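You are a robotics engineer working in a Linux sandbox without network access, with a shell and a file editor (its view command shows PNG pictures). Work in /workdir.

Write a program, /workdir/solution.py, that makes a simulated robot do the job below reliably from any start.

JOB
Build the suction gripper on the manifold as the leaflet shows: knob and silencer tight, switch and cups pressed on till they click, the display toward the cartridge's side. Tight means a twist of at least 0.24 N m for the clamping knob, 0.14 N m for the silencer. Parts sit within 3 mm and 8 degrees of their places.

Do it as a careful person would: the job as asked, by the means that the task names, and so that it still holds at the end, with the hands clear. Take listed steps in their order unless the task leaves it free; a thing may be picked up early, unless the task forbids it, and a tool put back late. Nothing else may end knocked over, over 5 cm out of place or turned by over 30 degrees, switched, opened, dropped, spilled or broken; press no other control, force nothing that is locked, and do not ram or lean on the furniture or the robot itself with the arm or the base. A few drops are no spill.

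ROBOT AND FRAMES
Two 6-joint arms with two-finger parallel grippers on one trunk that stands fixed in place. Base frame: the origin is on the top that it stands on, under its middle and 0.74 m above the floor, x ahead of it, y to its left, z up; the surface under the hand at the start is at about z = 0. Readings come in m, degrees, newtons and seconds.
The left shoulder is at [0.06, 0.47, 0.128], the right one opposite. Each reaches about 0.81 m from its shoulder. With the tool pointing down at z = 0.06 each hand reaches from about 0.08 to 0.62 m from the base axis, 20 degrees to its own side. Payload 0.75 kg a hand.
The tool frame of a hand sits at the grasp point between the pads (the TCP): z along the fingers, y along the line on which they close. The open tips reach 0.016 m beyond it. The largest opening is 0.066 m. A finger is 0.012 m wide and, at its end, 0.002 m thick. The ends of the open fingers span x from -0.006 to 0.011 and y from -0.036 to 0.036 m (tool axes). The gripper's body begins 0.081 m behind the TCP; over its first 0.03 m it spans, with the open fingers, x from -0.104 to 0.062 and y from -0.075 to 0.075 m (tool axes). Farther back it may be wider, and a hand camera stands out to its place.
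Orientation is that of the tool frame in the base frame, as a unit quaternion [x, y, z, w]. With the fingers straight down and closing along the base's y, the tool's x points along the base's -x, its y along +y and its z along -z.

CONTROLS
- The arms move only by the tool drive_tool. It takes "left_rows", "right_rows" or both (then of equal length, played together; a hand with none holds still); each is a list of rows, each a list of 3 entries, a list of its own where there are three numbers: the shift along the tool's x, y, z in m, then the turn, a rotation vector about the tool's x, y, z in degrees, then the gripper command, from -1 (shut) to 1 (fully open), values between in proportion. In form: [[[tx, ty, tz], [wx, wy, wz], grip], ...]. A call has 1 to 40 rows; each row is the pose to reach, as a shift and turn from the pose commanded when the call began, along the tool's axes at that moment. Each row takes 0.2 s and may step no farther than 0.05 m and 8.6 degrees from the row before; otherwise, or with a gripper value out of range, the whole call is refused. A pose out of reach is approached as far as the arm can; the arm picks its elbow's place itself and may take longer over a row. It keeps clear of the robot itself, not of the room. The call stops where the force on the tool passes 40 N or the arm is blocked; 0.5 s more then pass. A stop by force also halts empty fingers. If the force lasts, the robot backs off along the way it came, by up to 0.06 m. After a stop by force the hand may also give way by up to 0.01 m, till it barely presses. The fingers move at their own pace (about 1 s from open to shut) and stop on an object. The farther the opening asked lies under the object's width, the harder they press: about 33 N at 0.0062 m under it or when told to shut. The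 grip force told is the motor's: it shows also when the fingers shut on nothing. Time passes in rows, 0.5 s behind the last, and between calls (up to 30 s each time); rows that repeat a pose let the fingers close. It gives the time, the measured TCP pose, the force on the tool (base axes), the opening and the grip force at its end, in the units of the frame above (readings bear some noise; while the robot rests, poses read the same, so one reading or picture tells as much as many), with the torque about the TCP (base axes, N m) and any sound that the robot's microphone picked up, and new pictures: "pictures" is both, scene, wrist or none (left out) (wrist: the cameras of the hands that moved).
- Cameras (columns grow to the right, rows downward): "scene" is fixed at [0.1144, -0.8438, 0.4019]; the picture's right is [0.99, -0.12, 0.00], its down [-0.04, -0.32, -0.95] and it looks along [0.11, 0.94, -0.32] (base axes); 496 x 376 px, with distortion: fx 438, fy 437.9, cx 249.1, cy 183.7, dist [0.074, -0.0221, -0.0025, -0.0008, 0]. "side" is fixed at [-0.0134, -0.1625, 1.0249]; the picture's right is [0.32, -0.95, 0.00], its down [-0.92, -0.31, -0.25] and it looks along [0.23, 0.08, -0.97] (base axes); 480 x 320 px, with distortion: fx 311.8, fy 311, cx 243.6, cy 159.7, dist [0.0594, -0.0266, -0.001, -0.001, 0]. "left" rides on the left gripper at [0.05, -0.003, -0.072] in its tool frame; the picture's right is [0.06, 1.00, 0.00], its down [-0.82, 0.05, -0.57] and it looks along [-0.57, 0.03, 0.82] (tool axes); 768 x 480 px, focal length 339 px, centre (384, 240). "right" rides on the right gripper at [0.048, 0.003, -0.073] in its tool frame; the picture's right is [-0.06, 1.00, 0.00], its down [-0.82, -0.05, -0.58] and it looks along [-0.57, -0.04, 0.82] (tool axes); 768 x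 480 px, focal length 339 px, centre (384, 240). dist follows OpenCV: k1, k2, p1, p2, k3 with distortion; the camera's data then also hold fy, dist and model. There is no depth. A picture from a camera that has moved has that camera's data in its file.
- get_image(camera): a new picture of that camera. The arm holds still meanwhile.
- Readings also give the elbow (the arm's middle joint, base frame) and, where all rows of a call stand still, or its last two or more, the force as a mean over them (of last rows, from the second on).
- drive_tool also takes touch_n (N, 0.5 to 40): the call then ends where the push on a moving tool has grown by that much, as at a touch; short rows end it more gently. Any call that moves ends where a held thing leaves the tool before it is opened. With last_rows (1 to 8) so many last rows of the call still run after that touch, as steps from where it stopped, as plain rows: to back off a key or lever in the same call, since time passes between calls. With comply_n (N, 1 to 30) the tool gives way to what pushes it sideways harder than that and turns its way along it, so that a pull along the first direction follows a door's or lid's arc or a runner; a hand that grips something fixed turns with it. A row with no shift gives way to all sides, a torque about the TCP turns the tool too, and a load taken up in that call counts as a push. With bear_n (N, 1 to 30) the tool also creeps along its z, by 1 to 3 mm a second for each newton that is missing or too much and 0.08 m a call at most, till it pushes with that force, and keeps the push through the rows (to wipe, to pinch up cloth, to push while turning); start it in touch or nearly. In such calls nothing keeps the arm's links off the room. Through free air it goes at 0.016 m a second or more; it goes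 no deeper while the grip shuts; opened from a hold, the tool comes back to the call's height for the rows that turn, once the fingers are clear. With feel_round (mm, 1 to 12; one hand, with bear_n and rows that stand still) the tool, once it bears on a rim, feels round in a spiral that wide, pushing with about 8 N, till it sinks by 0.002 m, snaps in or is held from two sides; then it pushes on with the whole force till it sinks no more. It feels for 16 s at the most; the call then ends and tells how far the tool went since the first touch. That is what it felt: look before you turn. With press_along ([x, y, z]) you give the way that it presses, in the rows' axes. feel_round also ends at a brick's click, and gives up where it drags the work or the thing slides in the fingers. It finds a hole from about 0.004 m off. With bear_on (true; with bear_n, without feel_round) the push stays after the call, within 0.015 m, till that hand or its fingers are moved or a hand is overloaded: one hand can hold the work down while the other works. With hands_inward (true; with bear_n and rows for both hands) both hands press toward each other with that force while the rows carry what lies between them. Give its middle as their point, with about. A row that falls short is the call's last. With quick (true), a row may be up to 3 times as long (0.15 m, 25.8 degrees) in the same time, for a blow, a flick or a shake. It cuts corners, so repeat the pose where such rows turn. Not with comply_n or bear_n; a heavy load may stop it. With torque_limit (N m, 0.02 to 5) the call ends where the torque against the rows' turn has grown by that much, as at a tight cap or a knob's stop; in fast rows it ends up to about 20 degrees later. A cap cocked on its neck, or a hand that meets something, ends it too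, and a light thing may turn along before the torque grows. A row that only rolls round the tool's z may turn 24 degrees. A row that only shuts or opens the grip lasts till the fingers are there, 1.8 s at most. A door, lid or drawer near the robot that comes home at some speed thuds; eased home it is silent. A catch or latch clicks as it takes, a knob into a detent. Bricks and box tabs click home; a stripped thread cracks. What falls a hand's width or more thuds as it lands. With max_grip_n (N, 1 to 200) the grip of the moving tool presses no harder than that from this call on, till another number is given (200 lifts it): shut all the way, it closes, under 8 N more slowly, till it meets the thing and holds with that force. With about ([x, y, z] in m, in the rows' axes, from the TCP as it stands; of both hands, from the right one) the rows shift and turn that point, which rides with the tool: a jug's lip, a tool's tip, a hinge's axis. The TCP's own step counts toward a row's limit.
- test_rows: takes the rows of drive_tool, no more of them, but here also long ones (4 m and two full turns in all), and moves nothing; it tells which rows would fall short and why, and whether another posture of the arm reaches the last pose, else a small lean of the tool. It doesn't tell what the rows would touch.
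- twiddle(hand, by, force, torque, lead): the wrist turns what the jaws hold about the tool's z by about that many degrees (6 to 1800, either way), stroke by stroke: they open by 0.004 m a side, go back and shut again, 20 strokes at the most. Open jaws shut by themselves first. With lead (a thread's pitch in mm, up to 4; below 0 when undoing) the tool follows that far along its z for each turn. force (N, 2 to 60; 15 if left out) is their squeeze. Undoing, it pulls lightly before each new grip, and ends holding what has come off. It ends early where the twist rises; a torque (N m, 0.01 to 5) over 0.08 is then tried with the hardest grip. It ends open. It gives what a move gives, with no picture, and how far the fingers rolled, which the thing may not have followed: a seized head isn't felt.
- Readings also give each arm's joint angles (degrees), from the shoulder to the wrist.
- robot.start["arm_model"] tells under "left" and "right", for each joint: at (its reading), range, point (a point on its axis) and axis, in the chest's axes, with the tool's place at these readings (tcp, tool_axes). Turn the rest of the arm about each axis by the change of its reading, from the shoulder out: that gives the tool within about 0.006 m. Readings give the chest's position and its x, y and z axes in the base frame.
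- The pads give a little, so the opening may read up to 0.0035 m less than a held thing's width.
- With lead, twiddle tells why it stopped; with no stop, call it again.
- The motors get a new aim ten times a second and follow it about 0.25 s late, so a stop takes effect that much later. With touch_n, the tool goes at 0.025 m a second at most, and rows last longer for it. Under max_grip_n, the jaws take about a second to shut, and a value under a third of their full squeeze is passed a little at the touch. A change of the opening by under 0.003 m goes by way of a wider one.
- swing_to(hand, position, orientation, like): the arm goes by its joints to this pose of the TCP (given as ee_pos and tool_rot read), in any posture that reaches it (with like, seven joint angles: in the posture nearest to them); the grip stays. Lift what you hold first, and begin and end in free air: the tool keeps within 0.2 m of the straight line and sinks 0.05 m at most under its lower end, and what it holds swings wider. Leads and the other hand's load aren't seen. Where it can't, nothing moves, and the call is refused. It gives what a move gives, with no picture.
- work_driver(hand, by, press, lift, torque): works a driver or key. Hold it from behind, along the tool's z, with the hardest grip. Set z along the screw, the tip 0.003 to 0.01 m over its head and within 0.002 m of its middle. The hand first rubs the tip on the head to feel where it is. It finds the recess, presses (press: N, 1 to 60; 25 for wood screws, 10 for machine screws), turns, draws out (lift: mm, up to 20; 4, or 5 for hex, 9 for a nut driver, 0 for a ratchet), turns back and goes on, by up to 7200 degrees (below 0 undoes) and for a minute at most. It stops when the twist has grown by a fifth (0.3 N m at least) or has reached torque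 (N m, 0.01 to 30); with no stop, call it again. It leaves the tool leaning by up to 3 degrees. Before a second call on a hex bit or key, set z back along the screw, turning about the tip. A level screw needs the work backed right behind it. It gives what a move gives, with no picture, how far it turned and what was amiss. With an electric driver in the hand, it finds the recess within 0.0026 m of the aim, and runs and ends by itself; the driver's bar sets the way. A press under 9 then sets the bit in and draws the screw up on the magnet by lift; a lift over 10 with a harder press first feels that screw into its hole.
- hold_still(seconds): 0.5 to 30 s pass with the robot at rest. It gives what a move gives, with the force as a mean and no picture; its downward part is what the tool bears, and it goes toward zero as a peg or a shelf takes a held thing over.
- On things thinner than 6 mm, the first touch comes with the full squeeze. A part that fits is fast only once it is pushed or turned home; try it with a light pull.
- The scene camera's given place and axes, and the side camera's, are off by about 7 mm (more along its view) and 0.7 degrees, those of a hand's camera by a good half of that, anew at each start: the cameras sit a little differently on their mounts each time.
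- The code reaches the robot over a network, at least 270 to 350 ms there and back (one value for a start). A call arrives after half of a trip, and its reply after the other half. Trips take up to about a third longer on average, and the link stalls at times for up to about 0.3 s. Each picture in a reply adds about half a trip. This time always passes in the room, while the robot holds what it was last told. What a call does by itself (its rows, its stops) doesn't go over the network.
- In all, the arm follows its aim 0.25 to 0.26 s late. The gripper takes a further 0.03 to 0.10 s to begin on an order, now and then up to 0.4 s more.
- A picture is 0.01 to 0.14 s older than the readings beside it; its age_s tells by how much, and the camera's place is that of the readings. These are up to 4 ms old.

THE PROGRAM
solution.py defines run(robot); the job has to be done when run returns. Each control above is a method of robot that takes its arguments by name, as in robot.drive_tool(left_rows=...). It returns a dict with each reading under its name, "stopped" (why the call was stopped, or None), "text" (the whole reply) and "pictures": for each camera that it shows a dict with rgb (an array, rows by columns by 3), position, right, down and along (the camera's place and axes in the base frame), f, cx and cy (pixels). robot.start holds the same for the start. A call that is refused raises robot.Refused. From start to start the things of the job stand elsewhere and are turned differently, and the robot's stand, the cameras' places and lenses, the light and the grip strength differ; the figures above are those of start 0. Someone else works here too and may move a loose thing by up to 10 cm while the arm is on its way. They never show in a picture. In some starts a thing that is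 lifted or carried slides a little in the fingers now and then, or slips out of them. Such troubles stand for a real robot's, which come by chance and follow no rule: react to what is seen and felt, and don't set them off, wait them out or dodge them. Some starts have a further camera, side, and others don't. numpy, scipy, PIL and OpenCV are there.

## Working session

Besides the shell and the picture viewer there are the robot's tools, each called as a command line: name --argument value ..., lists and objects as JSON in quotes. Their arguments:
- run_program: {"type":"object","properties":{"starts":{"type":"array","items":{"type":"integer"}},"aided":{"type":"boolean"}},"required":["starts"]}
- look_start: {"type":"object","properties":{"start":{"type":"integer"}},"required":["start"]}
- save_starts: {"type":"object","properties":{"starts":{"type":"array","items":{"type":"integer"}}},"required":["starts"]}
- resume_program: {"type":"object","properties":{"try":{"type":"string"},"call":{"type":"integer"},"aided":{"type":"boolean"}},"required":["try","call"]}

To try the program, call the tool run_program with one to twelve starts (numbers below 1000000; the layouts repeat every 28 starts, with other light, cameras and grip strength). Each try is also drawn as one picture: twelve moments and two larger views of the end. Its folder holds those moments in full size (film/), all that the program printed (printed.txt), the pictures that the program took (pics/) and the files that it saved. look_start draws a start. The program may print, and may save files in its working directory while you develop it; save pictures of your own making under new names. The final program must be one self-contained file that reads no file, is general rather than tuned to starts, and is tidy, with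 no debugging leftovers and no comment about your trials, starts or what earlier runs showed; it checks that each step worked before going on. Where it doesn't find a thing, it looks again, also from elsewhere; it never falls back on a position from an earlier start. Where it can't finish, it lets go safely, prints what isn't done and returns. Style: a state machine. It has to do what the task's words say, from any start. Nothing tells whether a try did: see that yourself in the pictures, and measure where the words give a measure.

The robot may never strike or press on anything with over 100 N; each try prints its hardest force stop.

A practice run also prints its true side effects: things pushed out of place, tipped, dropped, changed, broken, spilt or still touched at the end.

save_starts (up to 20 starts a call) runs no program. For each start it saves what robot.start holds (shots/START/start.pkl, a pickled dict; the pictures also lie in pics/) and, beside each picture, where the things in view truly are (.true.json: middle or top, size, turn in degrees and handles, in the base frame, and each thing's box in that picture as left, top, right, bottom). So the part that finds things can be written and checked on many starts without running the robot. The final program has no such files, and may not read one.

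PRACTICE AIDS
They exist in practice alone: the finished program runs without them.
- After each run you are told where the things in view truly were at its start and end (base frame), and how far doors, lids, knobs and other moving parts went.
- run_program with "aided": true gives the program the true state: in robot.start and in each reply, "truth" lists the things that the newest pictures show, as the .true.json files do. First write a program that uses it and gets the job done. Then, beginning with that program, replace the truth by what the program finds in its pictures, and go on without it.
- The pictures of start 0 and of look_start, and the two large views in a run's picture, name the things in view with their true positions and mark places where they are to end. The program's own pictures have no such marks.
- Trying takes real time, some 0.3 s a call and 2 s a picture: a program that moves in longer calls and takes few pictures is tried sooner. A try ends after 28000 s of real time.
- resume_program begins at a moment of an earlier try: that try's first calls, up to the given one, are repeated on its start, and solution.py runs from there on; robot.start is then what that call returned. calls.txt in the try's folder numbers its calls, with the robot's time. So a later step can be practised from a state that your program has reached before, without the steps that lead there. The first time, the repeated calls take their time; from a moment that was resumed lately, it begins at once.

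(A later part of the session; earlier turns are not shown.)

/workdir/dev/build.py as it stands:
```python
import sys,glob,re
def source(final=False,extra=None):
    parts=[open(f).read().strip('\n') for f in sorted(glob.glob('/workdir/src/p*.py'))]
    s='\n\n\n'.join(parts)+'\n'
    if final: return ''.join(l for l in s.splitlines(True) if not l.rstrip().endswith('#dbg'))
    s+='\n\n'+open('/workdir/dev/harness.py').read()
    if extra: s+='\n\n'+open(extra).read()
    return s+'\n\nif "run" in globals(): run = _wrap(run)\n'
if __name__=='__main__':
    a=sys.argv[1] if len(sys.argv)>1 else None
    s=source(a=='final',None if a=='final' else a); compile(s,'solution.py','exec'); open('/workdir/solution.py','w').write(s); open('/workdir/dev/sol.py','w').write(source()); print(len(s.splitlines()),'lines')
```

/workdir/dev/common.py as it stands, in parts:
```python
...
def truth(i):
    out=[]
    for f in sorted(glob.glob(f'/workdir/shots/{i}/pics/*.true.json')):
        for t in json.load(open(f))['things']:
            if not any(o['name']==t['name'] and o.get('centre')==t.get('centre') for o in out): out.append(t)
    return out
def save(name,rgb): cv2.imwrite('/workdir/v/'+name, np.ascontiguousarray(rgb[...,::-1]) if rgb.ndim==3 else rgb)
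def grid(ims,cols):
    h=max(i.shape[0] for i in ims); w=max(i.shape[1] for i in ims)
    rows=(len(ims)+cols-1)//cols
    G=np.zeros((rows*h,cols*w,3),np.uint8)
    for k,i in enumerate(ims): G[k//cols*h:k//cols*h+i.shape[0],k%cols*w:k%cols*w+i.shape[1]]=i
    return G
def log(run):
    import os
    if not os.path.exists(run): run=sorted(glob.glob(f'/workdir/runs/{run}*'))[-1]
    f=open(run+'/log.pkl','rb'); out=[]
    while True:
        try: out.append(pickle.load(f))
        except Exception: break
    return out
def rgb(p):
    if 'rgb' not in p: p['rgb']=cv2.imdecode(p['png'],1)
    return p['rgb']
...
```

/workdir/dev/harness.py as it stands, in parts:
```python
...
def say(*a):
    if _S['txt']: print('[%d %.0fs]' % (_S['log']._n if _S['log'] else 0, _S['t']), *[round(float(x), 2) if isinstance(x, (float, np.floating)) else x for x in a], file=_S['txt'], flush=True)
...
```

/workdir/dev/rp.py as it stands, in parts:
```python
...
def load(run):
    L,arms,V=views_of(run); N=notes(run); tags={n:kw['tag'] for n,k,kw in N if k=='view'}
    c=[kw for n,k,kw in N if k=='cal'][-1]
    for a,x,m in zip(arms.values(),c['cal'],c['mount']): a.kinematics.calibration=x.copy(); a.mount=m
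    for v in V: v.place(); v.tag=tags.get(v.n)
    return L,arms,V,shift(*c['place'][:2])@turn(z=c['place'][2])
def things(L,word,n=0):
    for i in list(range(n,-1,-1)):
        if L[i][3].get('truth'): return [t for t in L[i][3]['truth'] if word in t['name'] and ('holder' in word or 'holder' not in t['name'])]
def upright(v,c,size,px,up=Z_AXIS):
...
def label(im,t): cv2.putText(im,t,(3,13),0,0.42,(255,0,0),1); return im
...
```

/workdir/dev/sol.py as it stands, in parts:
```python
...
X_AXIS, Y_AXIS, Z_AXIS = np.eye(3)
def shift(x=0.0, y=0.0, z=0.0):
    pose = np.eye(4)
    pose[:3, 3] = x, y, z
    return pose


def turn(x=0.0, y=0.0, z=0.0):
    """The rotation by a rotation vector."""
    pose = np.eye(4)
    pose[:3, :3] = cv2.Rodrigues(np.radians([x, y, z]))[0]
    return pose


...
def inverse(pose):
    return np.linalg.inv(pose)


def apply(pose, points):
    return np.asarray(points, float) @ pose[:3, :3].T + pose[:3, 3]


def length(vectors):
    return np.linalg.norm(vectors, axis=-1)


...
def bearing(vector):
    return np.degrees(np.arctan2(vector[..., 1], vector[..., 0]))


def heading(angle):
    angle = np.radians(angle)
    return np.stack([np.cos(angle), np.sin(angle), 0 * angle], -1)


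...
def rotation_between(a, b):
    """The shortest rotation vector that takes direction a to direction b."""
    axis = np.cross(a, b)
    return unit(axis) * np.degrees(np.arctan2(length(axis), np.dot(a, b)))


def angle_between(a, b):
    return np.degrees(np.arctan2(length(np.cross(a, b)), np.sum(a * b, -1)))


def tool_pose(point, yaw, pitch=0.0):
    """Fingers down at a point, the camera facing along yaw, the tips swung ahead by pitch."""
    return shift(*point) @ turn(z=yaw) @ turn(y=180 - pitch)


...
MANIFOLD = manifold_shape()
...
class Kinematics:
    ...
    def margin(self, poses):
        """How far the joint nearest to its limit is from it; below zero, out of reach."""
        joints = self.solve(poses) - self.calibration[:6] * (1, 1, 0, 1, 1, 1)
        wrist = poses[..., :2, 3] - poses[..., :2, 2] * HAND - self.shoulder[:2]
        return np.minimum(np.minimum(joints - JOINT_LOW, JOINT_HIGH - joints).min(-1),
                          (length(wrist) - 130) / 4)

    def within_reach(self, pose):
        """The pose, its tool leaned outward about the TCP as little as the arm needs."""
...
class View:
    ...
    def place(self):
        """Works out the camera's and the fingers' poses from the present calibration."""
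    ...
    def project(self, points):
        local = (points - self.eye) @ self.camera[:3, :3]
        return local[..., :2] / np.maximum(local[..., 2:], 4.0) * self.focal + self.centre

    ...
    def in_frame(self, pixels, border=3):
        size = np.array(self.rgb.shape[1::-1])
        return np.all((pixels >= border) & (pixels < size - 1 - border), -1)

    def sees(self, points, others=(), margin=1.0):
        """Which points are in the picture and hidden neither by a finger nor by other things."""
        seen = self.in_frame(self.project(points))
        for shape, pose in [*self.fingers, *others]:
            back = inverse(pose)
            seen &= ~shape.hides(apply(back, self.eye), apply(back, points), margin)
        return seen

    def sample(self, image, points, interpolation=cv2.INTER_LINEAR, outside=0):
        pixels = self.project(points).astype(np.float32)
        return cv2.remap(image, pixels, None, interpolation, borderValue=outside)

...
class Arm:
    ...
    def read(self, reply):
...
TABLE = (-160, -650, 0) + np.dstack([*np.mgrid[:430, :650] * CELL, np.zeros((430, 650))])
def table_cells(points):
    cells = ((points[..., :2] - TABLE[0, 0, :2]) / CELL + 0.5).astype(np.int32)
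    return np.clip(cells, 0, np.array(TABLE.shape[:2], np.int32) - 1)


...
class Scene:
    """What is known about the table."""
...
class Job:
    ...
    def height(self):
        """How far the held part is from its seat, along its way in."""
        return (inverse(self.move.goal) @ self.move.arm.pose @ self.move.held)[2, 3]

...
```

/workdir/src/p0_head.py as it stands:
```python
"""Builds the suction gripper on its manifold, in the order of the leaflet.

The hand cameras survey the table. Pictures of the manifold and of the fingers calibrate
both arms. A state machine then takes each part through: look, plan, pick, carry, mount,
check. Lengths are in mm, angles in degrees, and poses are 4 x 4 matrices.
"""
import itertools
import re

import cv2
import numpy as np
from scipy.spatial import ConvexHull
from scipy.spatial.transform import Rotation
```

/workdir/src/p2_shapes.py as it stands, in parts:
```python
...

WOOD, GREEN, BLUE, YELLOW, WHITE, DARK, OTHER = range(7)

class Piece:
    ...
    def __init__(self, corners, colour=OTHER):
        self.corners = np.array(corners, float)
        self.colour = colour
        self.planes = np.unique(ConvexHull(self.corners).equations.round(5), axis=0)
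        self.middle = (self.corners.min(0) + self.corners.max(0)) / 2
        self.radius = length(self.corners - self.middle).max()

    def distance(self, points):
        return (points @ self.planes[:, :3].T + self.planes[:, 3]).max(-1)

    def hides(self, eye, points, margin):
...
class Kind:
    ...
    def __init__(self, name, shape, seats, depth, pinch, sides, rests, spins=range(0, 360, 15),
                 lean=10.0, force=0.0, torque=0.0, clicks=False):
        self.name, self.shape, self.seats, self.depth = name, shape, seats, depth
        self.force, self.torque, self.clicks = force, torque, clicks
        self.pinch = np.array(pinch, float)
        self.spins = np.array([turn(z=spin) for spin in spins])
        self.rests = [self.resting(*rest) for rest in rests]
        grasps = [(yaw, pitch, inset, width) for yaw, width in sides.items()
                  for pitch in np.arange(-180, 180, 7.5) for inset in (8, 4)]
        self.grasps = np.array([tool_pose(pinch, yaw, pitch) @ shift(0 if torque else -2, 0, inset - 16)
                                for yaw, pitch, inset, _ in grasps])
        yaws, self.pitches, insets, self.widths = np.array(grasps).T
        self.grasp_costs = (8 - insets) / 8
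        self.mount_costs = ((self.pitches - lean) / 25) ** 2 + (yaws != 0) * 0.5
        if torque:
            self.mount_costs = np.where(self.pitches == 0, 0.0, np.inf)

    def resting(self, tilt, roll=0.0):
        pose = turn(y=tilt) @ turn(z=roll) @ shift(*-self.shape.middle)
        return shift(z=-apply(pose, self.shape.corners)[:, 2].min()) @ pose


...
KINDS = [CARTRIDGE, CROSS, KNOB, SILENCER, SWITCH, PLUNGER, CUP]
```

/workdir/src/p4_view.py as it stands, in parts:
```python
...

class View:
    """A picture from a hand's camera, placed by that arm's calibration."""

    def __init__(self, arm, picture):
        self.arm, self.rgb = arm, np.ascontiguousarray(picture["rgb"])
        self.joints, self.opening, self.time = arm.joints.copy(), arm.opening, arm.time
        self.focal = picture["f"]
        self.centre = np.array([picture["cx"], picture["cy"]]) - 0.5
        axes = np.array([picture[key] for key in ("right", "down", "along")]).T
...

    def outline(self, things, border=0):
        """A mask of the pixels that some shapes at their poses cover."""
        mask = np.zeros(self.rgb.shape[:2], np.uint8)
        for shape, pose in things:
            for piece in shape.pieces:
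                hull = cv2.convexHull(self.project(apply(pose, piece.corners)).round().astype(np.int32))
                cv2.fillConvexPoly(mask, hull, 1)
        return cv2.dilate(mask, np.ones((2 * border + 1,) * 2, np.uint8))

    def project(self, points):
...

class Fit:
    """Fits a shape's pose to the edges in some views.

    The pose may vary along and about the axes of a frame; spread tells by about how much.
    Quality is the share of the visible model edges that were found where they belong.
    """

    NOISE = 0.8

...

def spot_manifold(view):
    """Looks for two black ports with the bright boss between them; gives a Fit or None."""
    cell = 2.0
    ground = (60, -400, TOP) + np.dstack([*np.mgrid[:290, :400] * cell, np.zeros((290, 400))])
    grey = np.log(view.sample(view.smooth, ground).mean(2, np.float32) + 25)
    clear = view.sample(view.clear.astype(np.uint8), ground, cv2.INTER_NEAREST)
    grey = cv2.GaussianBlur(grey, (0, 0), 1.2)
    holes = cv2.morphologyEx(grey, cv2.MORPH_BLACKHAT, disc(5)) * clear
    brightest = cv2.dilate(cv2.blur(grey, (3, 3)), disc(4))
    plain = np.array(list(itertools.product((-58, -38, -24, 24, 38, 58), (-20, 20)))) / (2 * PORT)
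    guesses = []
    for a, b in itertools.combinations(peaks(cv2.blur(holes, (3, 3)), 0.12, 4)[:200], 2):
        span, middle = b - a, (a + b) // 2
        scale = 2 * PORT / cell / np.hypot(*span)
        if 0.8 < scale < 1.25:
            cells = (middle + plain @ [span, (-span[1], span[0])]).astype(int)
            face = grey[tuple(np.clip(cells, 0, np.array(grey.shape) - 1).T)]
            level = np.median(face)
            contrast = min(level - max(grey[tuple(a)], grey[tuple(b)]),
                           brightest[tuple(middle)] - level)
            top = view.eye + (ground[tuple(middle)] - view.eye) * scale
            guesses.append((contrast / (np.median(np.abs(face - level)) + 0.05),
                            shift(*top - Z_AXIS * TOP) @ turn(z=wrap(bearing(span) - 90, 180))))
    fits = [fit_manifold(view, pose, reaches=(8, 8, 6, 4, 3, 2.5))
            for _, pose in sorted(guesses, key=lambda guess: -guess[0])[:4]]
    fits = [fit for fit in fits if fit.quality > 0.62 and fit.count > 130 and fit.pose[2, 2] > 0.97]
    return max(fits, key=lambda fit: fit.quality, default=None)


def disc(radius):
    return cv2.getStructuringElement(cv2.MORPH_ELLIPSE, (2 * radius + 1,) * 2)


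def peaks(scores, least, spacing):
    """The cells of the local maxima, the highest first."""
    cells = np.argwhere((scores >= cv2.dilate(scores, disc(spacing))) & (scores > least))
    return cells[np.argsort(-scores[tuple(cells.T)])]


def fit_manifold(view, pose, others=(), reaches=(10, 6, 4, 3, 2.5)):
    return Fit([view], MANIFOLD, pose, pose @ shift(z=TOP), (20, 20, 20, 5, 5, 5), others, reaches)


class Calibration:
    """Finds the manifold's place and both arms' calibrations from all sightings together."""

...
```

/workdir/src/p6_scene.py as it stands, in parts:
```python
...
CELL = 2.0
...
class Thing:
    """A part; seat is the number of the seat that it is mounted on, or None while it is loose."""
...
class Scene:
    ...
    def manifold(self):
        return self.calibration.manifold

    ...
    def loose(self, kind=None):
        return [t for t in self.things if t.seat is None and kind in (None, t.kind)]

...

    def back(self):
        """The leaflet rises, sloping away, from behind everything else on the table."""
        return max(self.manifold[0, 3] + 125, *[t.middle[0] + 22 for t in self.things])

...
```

View /workdir/v/a.png

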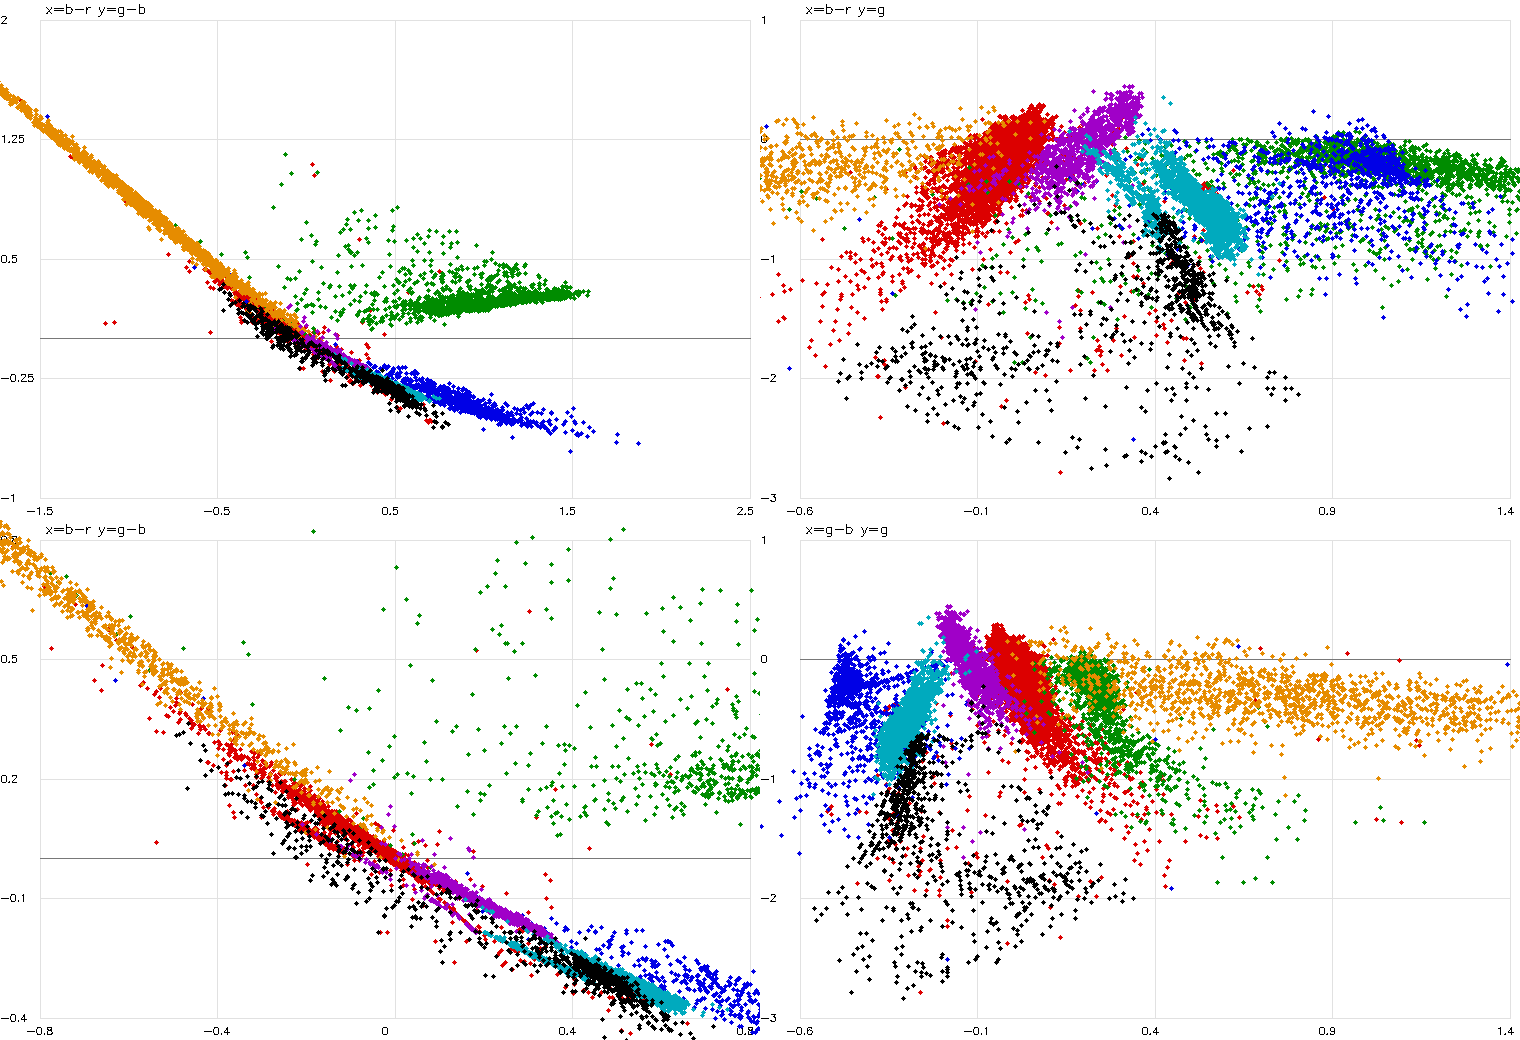

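```bash
cd /workdir/dev && cat > t14.py <<'E'
from rp import *
import sys
WOOD, GREEN, BLUE, YELLOW, WHITE, DARK, GREY, HIDDEN=range(8)
def labels(v,wood):
    red,green,blue=cv2.split(np.log((cv2.GaussianBlur(v.rgb,(0,0),0.8)+np.float32(12))/np.float32(wood+12)))
    cool=blue-red; plain=cool-0.22*green<0.12
    return np.select([(green-red>0.2)&(green>blue)&(green>-1.9), cool+0.3*green>0.52, (green<-1.3), 1.25*green-blue>0.16, plain, cool-0.5*green<0.36, (green<-0.6)&(green+2.8*cool<0.57)],[GREEN,BLUE,DARK,YELLOW,WOOD,WHITE,DARK],GREY).astype(np.uint8)
PAL=np.array([(190,150,110),(0,200,0),(40,100,255),(255,240,0),(255,255,255),(0,0,0),(110,110,130),(160,0,160)],np.uint8)
RUNS=['008_start5','008_start10','008_start16','008_start19']
ims=[]
for run in RUNS:
    L,arms,V,M=load(run); wood={}
    for a in arms.values():
        px=[]
        for v in [v for v in V if v.arm is a][:8]:
            g=TABLE[130:330:4,100:550:4]; ok=v.sample(v.clear.astype(np.uint8),g,cv2.INTER_NEAREST)>0; px.append(v.sample(v.smooth,g)[ok])
        wood[a]=np.median(np.concatenate(px),0)
    V=[v for v in V if v.tag in('survey','calib')] or V[:32]
    row=[]; row2=[]
    for w,cnt in (('cartridge',1),('knob',1),('silencer',1),('switch',1),('plunger',1),('cup',1)):
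        for t in things(L,w)[:cnt]:
            c=np.array(t['centre'])*1000
            vs=sorted([v for v in V if v.sees(c[None],[(MANIFOLD,M)],10).all() and v.in_frame(v.project(c),25)],key=lambda v:length(v.eye-c))
            for v in vs[:2]:
                im,_=upright(v,c,110,128); row.append(label(im,'%d %s'%(length(v.eye-c),v.arm.side[0])))
                keep=v.rgb; v.rgb=PAL[labels(v,wood[v.arm])]; row2.append(upright(v,c,110,128)[0]); v.rgb=keep
    ims+=row+row2
save('a.png',grid(ims,12))
E
python3 t14.py
```

```text
(no output)
```

View /workdir/v/a.png

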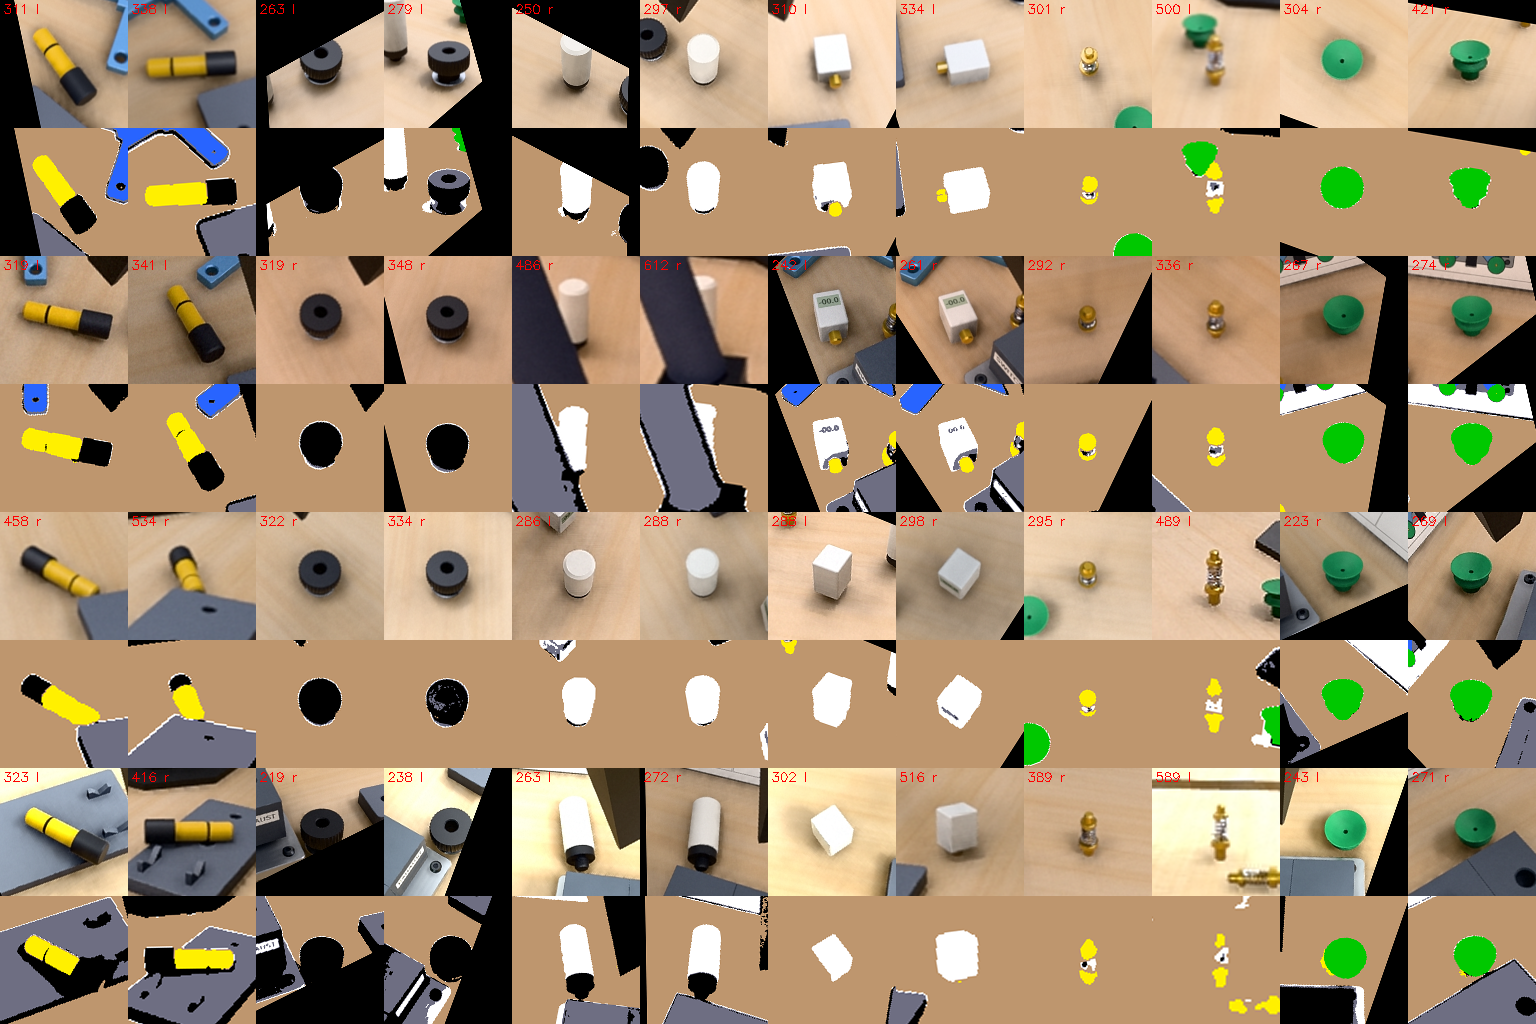

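```bash
cd /workdir/dev && cat > t15.py <<'E'
from rp import *
for i in range(28):
    T=truth(i); lf=[t for t in T if 'leaflet' in t['name']]; h=[t for t in T if 'plunger holder' in t['name']]
    P=[(t['name'].split()[-1],*(np.array(t['centre'][:2])*1000).astype(int).tolist()) for t in T if any(w in t['name'] for w in('cartridge','knob','silencer','switch','spring','cup','cross'))]
    print(i,len(P),h and (np.array(h[0]['centre'][:2])*1000+(40,240)).astype(int),[(np.array(l['centre'][:2])*1000).astype(int).tolist()+[l['yaw']] for l in lf],[p for p in P if p[1]>505 or p[1]<60])
print(lf)
L,arms,V,M=load('009_start18')
def cover(V):
    D=np.full(TABLE.shape[:2],999.)
    for v in V:
        g=TABLE+(0,0,25); ok=v.sample(cv2.erode(v.clear.astype(np.uint8),np.ones((41,41)),borderValue=0),g,cv2.INTER_NEAREST)>0
        D=np.where(ok,np.minimum(D,length(g-v.eye)),D)
    im=cv2.applyColorMap(np.clip((D-250)*0.8,0,255).astype(np.uint8),cv2.COLORMAP_JET)[...,::-1].copy()
    for i in range(28):
        for t in truth(i):
            if any(w in t['name'] for w in('cartridge','knob','silencer','switch','spring','cup','cross')): cv2.circle(im,table_cells(np.array(t['centre'])*1000)[::-1].tolist(),2,(255,255,255),-1)
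    return im[::-1,::-1]
save('a.png',cover([v for v in V if v.tag=='survey']))
E
python3 t15.py
```

```text
0 13 [330   0] [[585, 34, -90.0]] []
1 13 [380  50] [[616, 50, -89.0]] []
2 13 [330 100] [] []
3 13 [430   0] [[698, -23, -89.0]] [('plunger', 522, 28)]
4 13 [280  50] [[556, 70, -87.0]] [('plunger', 53, -148), ('knob', 21, -219), ('silencer', 47, 143), ('switch', 7, 283)]
5 13 [430   0] [[696, 68, -87.0]] []
6 13 [380  50] [[651, 106, -91.0]] []
7 13 [330   0] [[586, -81, -92.0]] [('cup', 1, -222)]
8 13 [330   0] [[579, -109, -84.0]] []
9 13 [380  50] [[617, -7, -94.0]] []
10 13 [280 -50] [[545, -43, -89.0]] [('silencer', -43, 205)]
11 13 [380  50] [[602, 146, -96.0]] []
12 13 [380   0] [[643, 57, -89.0]] []
13 13 [430   0] [] []
14 13 [380 150] [[655, 118, -92.0]] [('cup', 507, -76)]
15 13 [380 150] [[648, 166, -92.0]] []
16 13 [ 430 -100] [] [('plunger', 538, 1), ('cup', 517, -151)]
17 13 [380   0] [[643, -4, -94.0]] []
18 13 [380 150] [[608, 228, -95.0]] []
19 13 [395  43] [[639, 120, -89.0]] [('plunger', 524, 46)]
20 13 [430   0] [[669, 46, -93.0]] [('cup', 606, -219)]
21 13 [430 100] [[697, 10, -85.0]] [('cup', 520, 5)]
22 13 [330 100] [[578, 33, -80.0]] []
23 13 [280  50] [[544, 150, -95.0]] [('silencer', -37, 203)]
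24 13 [380 150] [[639, 71, -92.0]] [('switch', 59, 221)]
25 13 [380  50] [[662, 151, -90.0]] [('plunger', 531, 88), ('cup', 524, -144)]
26 13 [380 150] [[607, 62, -86.0]] []
27 13 [380  50] [[643, 28, -95.0]] []
[{'name': 'leaflet', 'centre': [0.643, 0.028, 0.133], 'size': [0.42, 0.193, 0.265], 'yaw': -95.0, 'tilt': 0, 'foot_top_z': [0.0, 0.265], 'box': [24, 264, 442, 480]}]
```

View /workdir/v/a.png

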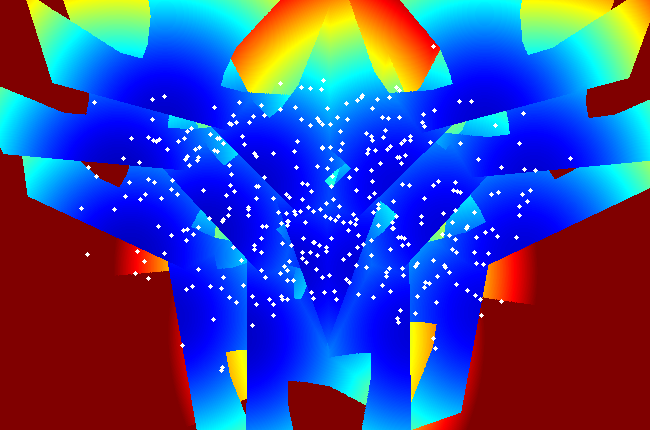

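```bash
cd /workdir/dev && cat > t16.py <<'E'
from rp import *
L,arms,V,M=load('009_start18'); v=[v for v in V if v.arm.side=='right'][0]; arm=v.arm; K=arm.kinematics; K.calibration=K.EXPECTED.copy()
G=TABLE[::5,1::5][:, :130]+(0,3,20); assert abs(G[0,0,1]+G[0,-1,1])<1
d=np.minimum(length(G[...,:2]-(60,470)),length(G[...,:2]-(60,-470)))
R=(d>125)&(d<680)&(G[...,0]>-80)&(G[...,0]<630)&(abs(G[...,1])<570)&(length(G[...,:2])>80)&((abs(G[...,1])<420)|(G[...,0]>130))
sc=Scene(list(arms.values())); ims=[]
for gap in (66,0):
    v.opening=gap; v.place(); clear=cv2.erode(v.clear.astype(np.uint8),np.ones((45,45)),borderValue=0); C=[]
    for r in range(140,561,40):
        for az in range(-10,121,10):
            for yaw in (-90,-45,0,45,90):
                p=K.within_reach(tool_pose((*(K.shoulder+heading(az)*r)[:2],230),az+yaw))
                if K.margin(p)<0 or p[0,3]>470 or length(p[:2,3])<190 or p[2,2]>-.9: continue
                v.camera=p@arm.mount; v.eye=v.camera[:3,3]; ok=v.sample(clear,G,cv2.INTER_NEAREST)>0
                v.fingers=[]; ok[ok]=v.sees(G[ok],sc.robot_solids)
                q=ok*np.clip((560-length(G-v.eye))/250,0,1)*.7; C.append(((r,az,yaw),(1-q)*(1-q[:,::-1]),q))
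    A=np.array([c[1][R] for c in C],np.float32)
    for n in (8,10):
        pick=[]
        for it in range(n*5):
            if len(pick)==n: pick.pop(0)
            pick.append(int(np.argmin((A**2)@np.prod(A[pick],0)**2)))
        m=np.prod([C[i][1] for i in pick],0); print(gap,n,m[R].mean(),(m[R]>.6).mean(),sorted([C[i][0] for i in pick],key=lambda c:c[1]))
        im=cv2.applyColorMap((m*255).astype(np.uint8),cv2.COLORMAP_JET)[...,::-1]*R[...,None]; ims.append(cv2.resize(im[::-1,::-1].astype(np.uint8),None,fx=3,fy=3,interpolation=0))
save('a.png',grid(ims,2))
E
python3 t16.py
```

```text
66 8 0.1788703097090811 0.011603689378161261 [(420, 20, -90), (380, 20, -45), (220, 20, -45), (180, 40, 0), (540, 50, -90), (500, 60, 90), (140, 80, -45), (340, 120, -90)]
66 10 0.10951035838177613 0.0020827134781315083 [(380, -10, 90), (380, 10, 45), (420, 20, 45), (220, 20, -45), (140, 30, 0), (540, 50, -90), (300, 70, -45), (460, 70, 45), (180, 80, 45), (180, 120, -45)]
0 8 0.27538632171896615 0.03570365962511157 [(380, 0, -90), (180, 20, 45), (260, 30, 45), (340, 30, 45), (420, 40, 45), (460, 50, 45), (500, 60, 45), (180, 120, 45)]
0 10 0.20491057157551346 0.010116036893781613 [(340, 0, -90), (180, 10, 45), (380, 10, 45), (340, 10, 90), (260, 40, 45), (380, 40, 45), (420, 50, 45), (540, 50, -90), (460, 70, 45), (180, 120, 45)]
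```

View /workdir/v/a.png

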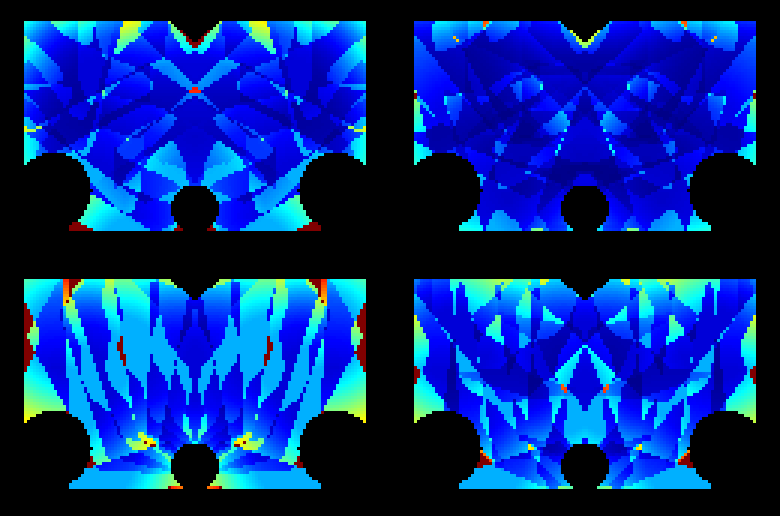

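```bash
cd /workdir && python3 - <<'E'
import re
def sub(f,a,b,n=1):
    s=open(f).read(); assert a in s,(f,a); open(f,'w').write(s.replace(a,b) if n==0 else s.replace(a,b,n))
f='src/p2_shapes.py'
sub(f,'WOOD, GREEN, BLUE, YELLOW, WHITE, DARK, OTHER = range(7)','GREEN, BLUE, YELLOW, WHITE, DARK, GREY, WOOD, HIDDEN = range(8)')
sub(f,'OTHER','GREY',0)
sub(f,'''        self.radius = length(self.corners - self.middle).max()

    def distance(self, points):
        return np.min([piece.distance(points) for piece in self.pieces], 0)
''','''        self.radius = length(self.corners - self.middle).max()
        self.colours = sorted({piece.colour for piece in self.pieces})
''')
sub(f,'''        self.radius = length(self.corners - self.middle).max()

    def distance(self, points):
        return (points @ self.planes[:, :3].T + self.planes[:, 3]).max(-1)
''','')
sub('src/p0_head.py','import itertools\n','import functools\nimport itertools\n')
f='src/p4_view.py'
sub(f,'''    def outline(self, things, border=0):
        """A mask of the pixels that some shapes at their poses cover."""
        mask = np.zeros(self.rgb.shape[:2], np.uint8)
        for shape, pose in things:
            for piece in shape.pieces:
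                hull = cv2.convexHull(self.project(apply(pose, piece.corners)).round().astype(np.int32))
                cv2.fillConvexPoly(mask, hull, 1)
        return cv2.dilate(mask, np.ones((2 * border + 1,) * 2, np.uint8))
''','''    @functools.cached_property
    def colours(self):
        """Each pixel's colour class, judged by how it differs from the table's wood."""
        ratio = (cv2.GaussianBlur(self.smooth, (0, 0), 0.6) + np.float32(12)) / (self.arm.wood + 12)
        red, green, blue = cv2.split(np.log(ratio))
        cool = blue - red
        rules = [((green > red + 0.2) & (green > blue) & (green > -1.9), GREEN),
                 (green < -1.3, DARK), (cool + 0.3 * green > 0.52, BLUE),
                 (1.25 * green - blue > 0.16, YELLOW), (cool - 0.22 * green < 0.12, WOOD),
                 (cool - 0.5 * green < 0.36, WHITE),
                 ((green < -0.6) & (green + 2.8 * cool < 0.57), DARK)]
        return np.select(*zip((~self.clear, HIDDEN), *rules), GREY).astype(np.uint8)

    def outline(self, things, border=0):
        """A mask of the pixels that some shapes at their poses cover."""
        mask = np.zeros(self.rgb.shape[:2], np.uint8)
        for shape, pose in things:
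            for piece in shape.pieces:
                fill_hull(mask, self.project(apply(pose, piece.corners)), 1)
        return cv2.dilate(mask, np.ones((2 * border + 1,) * 2, np.uint8))
''')
sub(f,'''class View:''','''def disc(radius):
    return cv2.getStructuringElement(cv2.MORPH_ELLIPSE, (2 * round(radius) + 1,) * 2)


def peaks(scores, least, spacing):
    """The cells of the local maxima, the highest first."""
    cells = np.argwhere((scores >= cv2.dilate(scores, disc(spacing))) & (scores > least))
    return cells[np.argsort(-scores[tuple(cells.T)])]


def fill_hull(image, pixels, value):
    hull = cv2.convexHull(np.ascontiguousarray(np.clip(pixels, -9999, 9999) * 8, np.int32))
    return cv2.fillConvexPoly(image, hull, value, shift=3)


class View:''')
s=open(f).read(); a=s.index('def disc(radius)',s.index('def spot_manifold')); b=s.index('def fit_manifold'); s=s[:a]+s[b:]
s=s.replace('''class Fit:''','''class Chart:
    """A view's colours, cast from the camera onto a square of a plane, in cells."""

    def __init__(self, view, plane, cell, points, border, others):
        self.plane, self.cell, self.eye = plane, cell, view.eye
        self.back = inverse(plane)
        self.half = int(min(abs(self.cast(points)).max(), 150) + 5 / cell)
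        size = self.half + border
        rows, columns = np.mgrid[-size:size + 1, -size:size + 1] * cell
        ground = apply(plane, np.dstack([columns, rows, 0 * rows]))
        self.colours = view.sample(view.colours, ground, cv2.INTER_NEAREST, HIDDEN)
        covered = np.zeros((WOOD, *rows.shape), np.uint8)
        for shape, pose in others:
            for piece in shape.pieces:
                fill_hull(covered[piece.colour], self.cast(apply(pose, piece.corners)) + size, 1)
        for mask, agreement in zip(covered, Match.AGREEMENT):
            self.colours[cv2.dilate(mask, disc(2.5 / cell)) * agreement[self.colours] > 0] = HIDDEN

    def cast(self, points):
        eye, points = apply(self.back, self.eye), apply(self.back, points)
        stretch = eye[2] / np.maximum(eye[2] - points[:, 2:], 10)
        return (eye + (points - eye) * stretch)[:, :2] / self.cell

    def draw(self, shape, pose):
        """The colours that a shape at a pose would show."""
        drawing = np.full((2 * self.half + 1,) * 2, HIDDEN, np.uint8)
        eye = apply(inverse(pose), self.eye)
        for piece in sorted(shape.pieces, key=lambda piece: -length(piece.middle - eye)):
            fill_hull(drawing, self.cast(apply(pose, piece.corners)) + self.half, piece.colour)
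        return drawing


class Match:
    """Finds which of some poses, slid along a plane, best fits the colours in some views.

    Merit nears 1 for a shape that shows all over in its colours, which end at its outline.
    """

    # Rows: the colour of a piece. Columns: the colour class that is seen there.
    AGREEMENT = np.float32([[10, -5, -5, -7, 0, -9, -10, -1], [-5, 10, -5, -7, -2, -4, -10, -1],
                            [-5, -5, 10, -5, -5, -9, -7, -1], [-5, -5, -5, 10, -5, -1, -8, -1],
                            [-5, -5, -5, -5, 10, 1, -10, -1], [-5, -5, 0, 6, 4, 4, -3, -1]]) / 10

    def __init__(self, views, shape, poses, reach, others=(), normal=Z_AXIS):
        plane = shift(*apply(poses[0], shape.middle)) @ turn(*rotation_between(Z_AXIS, normal))
        cell = max(shape.radius / 45, min(length(v.eye - plane[:3, 3]) for v in views) / 300)
        border, slop = int(reach / cell), disc(2 / cell)
        points = np.concatenate([apply(pose, shape.corners) for pose in poses])
        charts = [Chart(view, plane, cell, points, border, others) for view in views]
        scores = np.array([self.scores(chart, shape, poses) for chart in charts])
        total = 0.3 * scores[0] + sum(np.array([cv2.dilate(s, slop) for s in row]) for row in scores)
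        index, row, column = np.unravel_index(total.argmax(), total.shape)
        self.pose = shift(*plane[:3, :2] @ (column - border, row - border) * cell) @ poses[index]
        near = np.zeros(total.shape[1:], np.uint8)
        near[row, column] = 1
        worth, area = sum(
            self.rate(chart, shape, poses[index], np.where(cv2.dilate(near, slop), score, -np.inf))
            for chart, score in zip(charts, scores[:, index]))
        self.merit = worth / area

    def scores(self, chart, shape, poses):
        agreement = np.ascontiguousarray(self.AGREEMENT[shape.colours].T[chart.colours])
        drawings = [chart.draw(shape, pose)[..., None] == shape.colours for pose in poses]
        return [cv2.matchTemplate(agreement, np.float32(one), cv2.TM_CCORR) for one in drawings]

    def rate(self, chart, shape, pose, scores):
        """The best score less the colour that spills over the outline, and the area seen."""
        inside = np.uint8(chart.draw(shape, pose) != HIDDEN)
        row, column = np.unravel_index(scores.argmax(), scores.shape)
        colours = chart.colours[row:row + len(inside), column:column + len(inside)]
        outer, inner = (cv2.dilate(inside, disc(width / chart.cell)) for width in (5, 2))
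        spill = np.sum((outer > inner) & (self.AGREEMENT[shape.colours[0], colours] > 0))
        return np.array([scores.max() - spill, np.sum(inside * np.where(colours == HIDDEN, 0.15, 1))])


class Fit:''',1)
open(f,'w').write(s)
f='src/p6_scene.py'
s=open(f).read(); s=s[:s.index('    def back(self)')]+'''    def missing(self):
        """The kinds of which fewer parts are known than the build needs."""
        return [kind for kind in KINDS
                if sum(thing.kind is kind for thing in self.things) < len(kind.seats)]

    def shares(self, views, level, colours):
        """For each cell at a level, the share of the views that show one of the colours there."""
        ground = TABLE + Z_AXIS * level
        votes, total = np.zeros((2, *TABLE.shape[:2]), np.float32)
        for view in views:
            known = view.outline(self.solids() + self.robot_solids, 3)
            seen = view.sample(np.maximum(view.colours, known * HIDDEN), ground,
                               cv2.INTER_NEAREST, HIDDEN)
            weight = (seen != HIDDEN) * (300 / length(ground - view.eye)) ** 4
            votes += weight * np.isin(seen, colours)
            total += weight
        return votes / (total + 0.05)

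    def map_clutter(self, views):
        """Maps the low things that are no parts, and the leaflet that slopes up behind them."""
        low = cv2.morphologyEx(np.uint8(self.shares(views, 14, [DARK, GREY]) > 0.6),
                               cv2.MORPH_OPEN, disc(4))
        covered = self.shares(views, 0, range(WOOD)) > 0.6
        covered &= TABLE[..., 0] > self.manifold[0, 3] + 60
        leaflet = cv2.morphologyEx(np.uint8(covered), cv2.MORPH_OPEN, disc(24))
        slope = np.cumsum(np.maximum.accumulate(leaflet), 0) * CELL * 1.45
        self.clutter = np.float32(np.maximum(low * 17, slope))

    def search(self, views, level=0.0):
        """Looks in some views for the parts that are missing, on things of a given height."""
        for kind in sorted(self.missing(), key=lambda k: (k.shape.colours[0], -k.shape.radius)):
            middle = level + (18 if WHITE in kind.shape.colours else 10)
            shares = self.shares(views, middle, kind.shape.colours[:1])
            shares = cv2.GaussianBlur(shares, (0, 0), kind.shape.radius / 4 / CELL)
            shares -= cv2.GaussianBlur(shares, (0, 0), kind.shape.radius / CELL)
            spots = [TABLE[tuple(cell)] + Z_AXIS * level for cell in peaks(shares, 0.06, 8)]
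            finds = [self.examine(kind, spot, views) for spot in spots[:len(kind.seats) * 2 + 8]]
            for merit, thing in sorted(finds, key=lambda find: -find[0]):
                say('  find', kind.name, merit, thing and thing.middle)  #dbg
                if (merit > 0.33 and kind in self.missing()
                        and all(length(thing.middle - other.middle) > 14 for other in self.things)):
                    self.things.append(thing)

    def nearest_views(self, views, point, *without):
        solids = self.solids(*without) + self.robot_solids
        near = sorted([view for view in views if length(view.eye - point) < 560],
                      key=lambda view: length(view.eye - point))
        points = point + np.r_[heading(np.arange(4) * 90) * 12, [Z_AXIS * 12]]
        return list(itertools.islice((v for v in near if v.sees(points, solids).sum() > 3), 4))

    def examine(self, kind, spot, views):
        """How well a part of a kind, resting in any way near a spot, fits the views."""
        views = self.nearest_views(views, spot + Z_AXIS * 15)
        if not views:
            return 0.0, None
        poses = [shift(*spot) @ pose for pose in kind.lies]
        match = Match(views, kind.shape, poses, 24, self.solids())
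        poses = [shift(z=lift) @ match.pose for lift in (0, 7, 15)]
        match = Match(views, kind.shape, poses, 10, self.solids())
        fit = self.refine(kind, match.pose, views, self.solids())
        return match.merit * min(1, fit.quality / 0.35), Thing(kind, fit.pose)

    def refine(self, kind, pose, views, others):
        upright = abs(pose[2, 2]) > 0.97
        tilt = 0.4 if upright else 4
        spread = (4, 4, 2, tilt, tilt, 0.1 if upright and kind.is_round else 6)
        return Fit(views, kind.shape, pose, shift(*apply(pose, kind.shape.middle)), spread, others,
                   (5, 4, 3, 2))
'''
open(f,'w').write(s)
f='src/p2_shapes.py'
sub(f,'''        self.rests = [self.resting(*rest) for rest in rests]
''','''        self.is_round = len(spins) > 4
        self.rests = [self.resting(*rest) for rest in rests]
        self.lies = [turn(z=yaw) @ rest for rest in self.rests[:4] for yaw in range(0, 360, 15)
                     if abs(rest[2, 2]) < 0.9 or yaw < 360 / len(spins)]
''')
E
cd dev && python3 build.py && cat > t17.py <<'E'
from rp import *
import sys,time
RUNS=sys.argv[1:] or ['008_start5','008_start10','008_start16','008_start18','008_start19','009_start8','009_start12']
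ims=[]
for run in RUNS:
    L,arms,V,M=load(run); V=[v for v in V if v.tag in('survey','calib')] or V[:32]
    for a in arms.values():
        px=[]
        for v in [v for v in V if v.arm is a][:8]:
            g=TABLE[130:330:4,100:550:4]; ok=v.sample(v.clear.astype(np.uint8),g,cv2.INTER_NEAREST)>0; px.append(v.sample(v.smooth,g)[ok])
        a.wood=np.median(np.concatenate(px),0).astype(np.float32)
    sc=Scene(list(arms.values())); sc.calibration.place=np.r_[M[:2,3],bearing(M[:3,0])]
    F=[]; S.say=lambda *a:F.append(a)
    t=time.time(); sc.search(V); t1=time.time(); sc.map_clutter(V); print(run,'%.1f %.1f s'%(t1-t,time.time()-t1),[k.name for k in sc.missing()])
    for k in KINDS:
        T=np.array([t['centre'] for t in things(L,k.name)])*1000; out=[]
        for th in sc.loose(k):
            d=T[length(T-th.middle).argmin()]-th.middle; out.append('(%.0f,%.0f,%.0f|%.0f)'%(*d,angle_between(th.pose[:3,2],Z_AXIS)))
        print('   ',k.name,*out,' '.join('%.2f%s'%(f[2],'' if f[3] is None or length(T-f[3]).min()>15 else '*') for f in F if f[1]==k.name and f[2]>0.15))
    im=np.dstack([np.clip(sc.clutter*2+(sc.clutter>0)*60,0,255).astype(np.uint8)]*3)
    for sh,p in sc.solids():
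        for pc in sh.pieces: fill_hull(im,table_cells(apply(p,pc.corners))[:,::-1],[(0,200,0),(40,100,255),(255,240,0),(255,255,255),(200,0,0),(110,110,130)][pc.colour])
    ims.append(label(cv2.resize(im[::-1,::-1],None,fx=.6,fy=.6,interpolation=cv2.INTER_AREA),run))
save('a.png',grid(ims,4))
E
python3 t17.py
```

```text
1644 lines
008_start5 33.5 2.0 s []
    cartridge (1,-1,0|86) 0.88*
    cross plate (1,-2,1|0) 0.48*
    knob (0,-1,0|0) 0.69* 0.36 0.35 0.20 0.19
    silencer (1,-0,0|0) 0.81* 0.31 0.31 0.24 0.22 0.20 0.16
    switch (1,1,-0|89) 0.80*
    plunger (-0,-1,0|0) (-0,-1,-2|0) (-1,-2,-1|0) (-1,-1,-5|0) 0.55* 0.39* 0.36* 0.33*
    cup (-0,-2,-2|0) (0,-0,-1|0) (-0,-1,-1|0) (-1,0,-2|0) 0.99* 0.96* 0.91* 0.87*
008_start10 34.5 1.9 s []
    cartridge (2,1,-0|86) 0.76*
    cross plate (1,0,-1|1) 0.69*
    knob (-0,0,0|1) 0.70* 0.38 0.36
    silencer (5,0,1|0) 0.69* 0.35 0.33 0.22 0.21 0.20 0.20 0.18 0.18
    switch (1,0,1|90) 0.75* 0.15*
    plunger (1,0,0|0) (2,-0,-0|0) (1,1,-1|1) (-1,0,-1|1) 0.68* 0.60* 0.52* 0.50*
    cup (-0,-0,0|0) (1,1,0|0) (1,1,-1|0) (-1,-0,-0|0) 0.97* 0.94* 0.94* 0.87* 0.63*
008_start16 34.1 1.5 s ['plunger']
    cartridge (4,0,-2|88) 0.65*
    cross plate (2,0,-1|0) 0.64*
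    knob (0,0,1|1) 0.78* 0.39 0.36
    silencer (2,0,-1|0) 0.84* 0.37 0.35 0.34 0.27 0.25 0.24 0.24 0.18 0.16
    switch (-335,-99,-15|0) 0.49
    plunger (-0,-2,0|0) (0,0,-1|0) (0,-0,-1|0) 0.56* 0.54* 0.48* 0.47* 0.33*
    cup (0,-1,0|0) (0,-1,-0|0) (-2,-1,0|0) (-2,-0,1|0) 0.98* 0.97* 0.95* 0.95* 0.55*
008_start18 38.9 1.9 s ['switch']
    cartridge (-6,6,-2|93) 0.69*
    cross plate (-7,4,0|0) 0.60*
    knob (-4,6,1|0) 0.86* 0.41 0.39 0.38 0.35 0.35 0.25 0.24 0.20
    silencer (-5,4,-0|0) 0.82* 0.33 0.23 0.22 0.20
    switch 0.16
    plunger (-4,5,1|0) (-2,4,-2|0) (-1,5,-3|0) (-3,5,0|0) 0.56* 0.56* 0.54* 0.54* 0.47* 0.44*
    cup (-6,5,-1|1) (-2,4,-1|0) (-0,4,-2|0) (2,4,-4|0) 0.99* 0.98* 0.98* 0.91*
008_start19 37.7 1.9 s []
    cartridge (2,1,-1|87) 0.81*
    cross plate (2,1,1|0) 0.60*
    knob (2,1,2|0) 0.88* 0.41 0.22 0.19
    silencer (2,1,-1|89) 0.85* 0.72 0.34 0.27 0.26 0.23 0.22
    switch (-259,357,-14|0) 0.38 0.31
    plunger (2,2,0|94) (3,1,1|0) (2,1,1|95) (3,1,-0|0) 0.53* 0.51* 0.47* 0.46* 0.45* 0.41*
    cup (3,1,-1|0) (3,1,0|0) (4,0,-1|0) (3,1,-0|0) 0.99* 0.98* 0.92* 0.89*
009_start8 34.2 2.8 s ['switch']
    cartridge (-1,-1,0|86) 0.70*
    cross plate (-0,-2,0|0) 0.73*
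    knob (-1,-1,1|0) 0.84* 0.36 0.17
    silencer (-1,-1,-1|0) 0.82* 0.41 0.32 0.28 0.24 0.23 0.20 0.19
    switch 
    plunger (-2,-1,-1|0) (-3,-0,0|1) (-2,0,-1|0) (-1,-0,-1|0) 0.62* 0.61* 0.57* 0.55* 0.55* 0.54*
    cup (-2,-0,-0|0) (-1,-1,-0|0) (-3,-0,-0|0) (-3,0,-1|0) 0.99* 0.98* 0.98* 0.98*
009_start12 31.0 1.7 s ['switch']
    cartridge (-4,5,0|84) 0.92*
    cross plate (-3,4,1|0) 0.74*
    knob (-1,2,-0|1) 0.69* 0.37
    silencer (-3,1,-2|0) 0.86* 0.40 0.27 0.25 0.24 0.23 0.23 0.22
    switch 
    plunger (-0,4,1|0) (-0,3,-1|0) (-2,2,-1|0) (-1,4,-1|1) 0.73* 0.49* 0.47* 0.47* 0.42*
    cup (-0,4,-0|0) (-0,4,0|0) (-0,2,0|0) (1,5,0|0) 0.97* 0.97* 0.95* 0.82*
```

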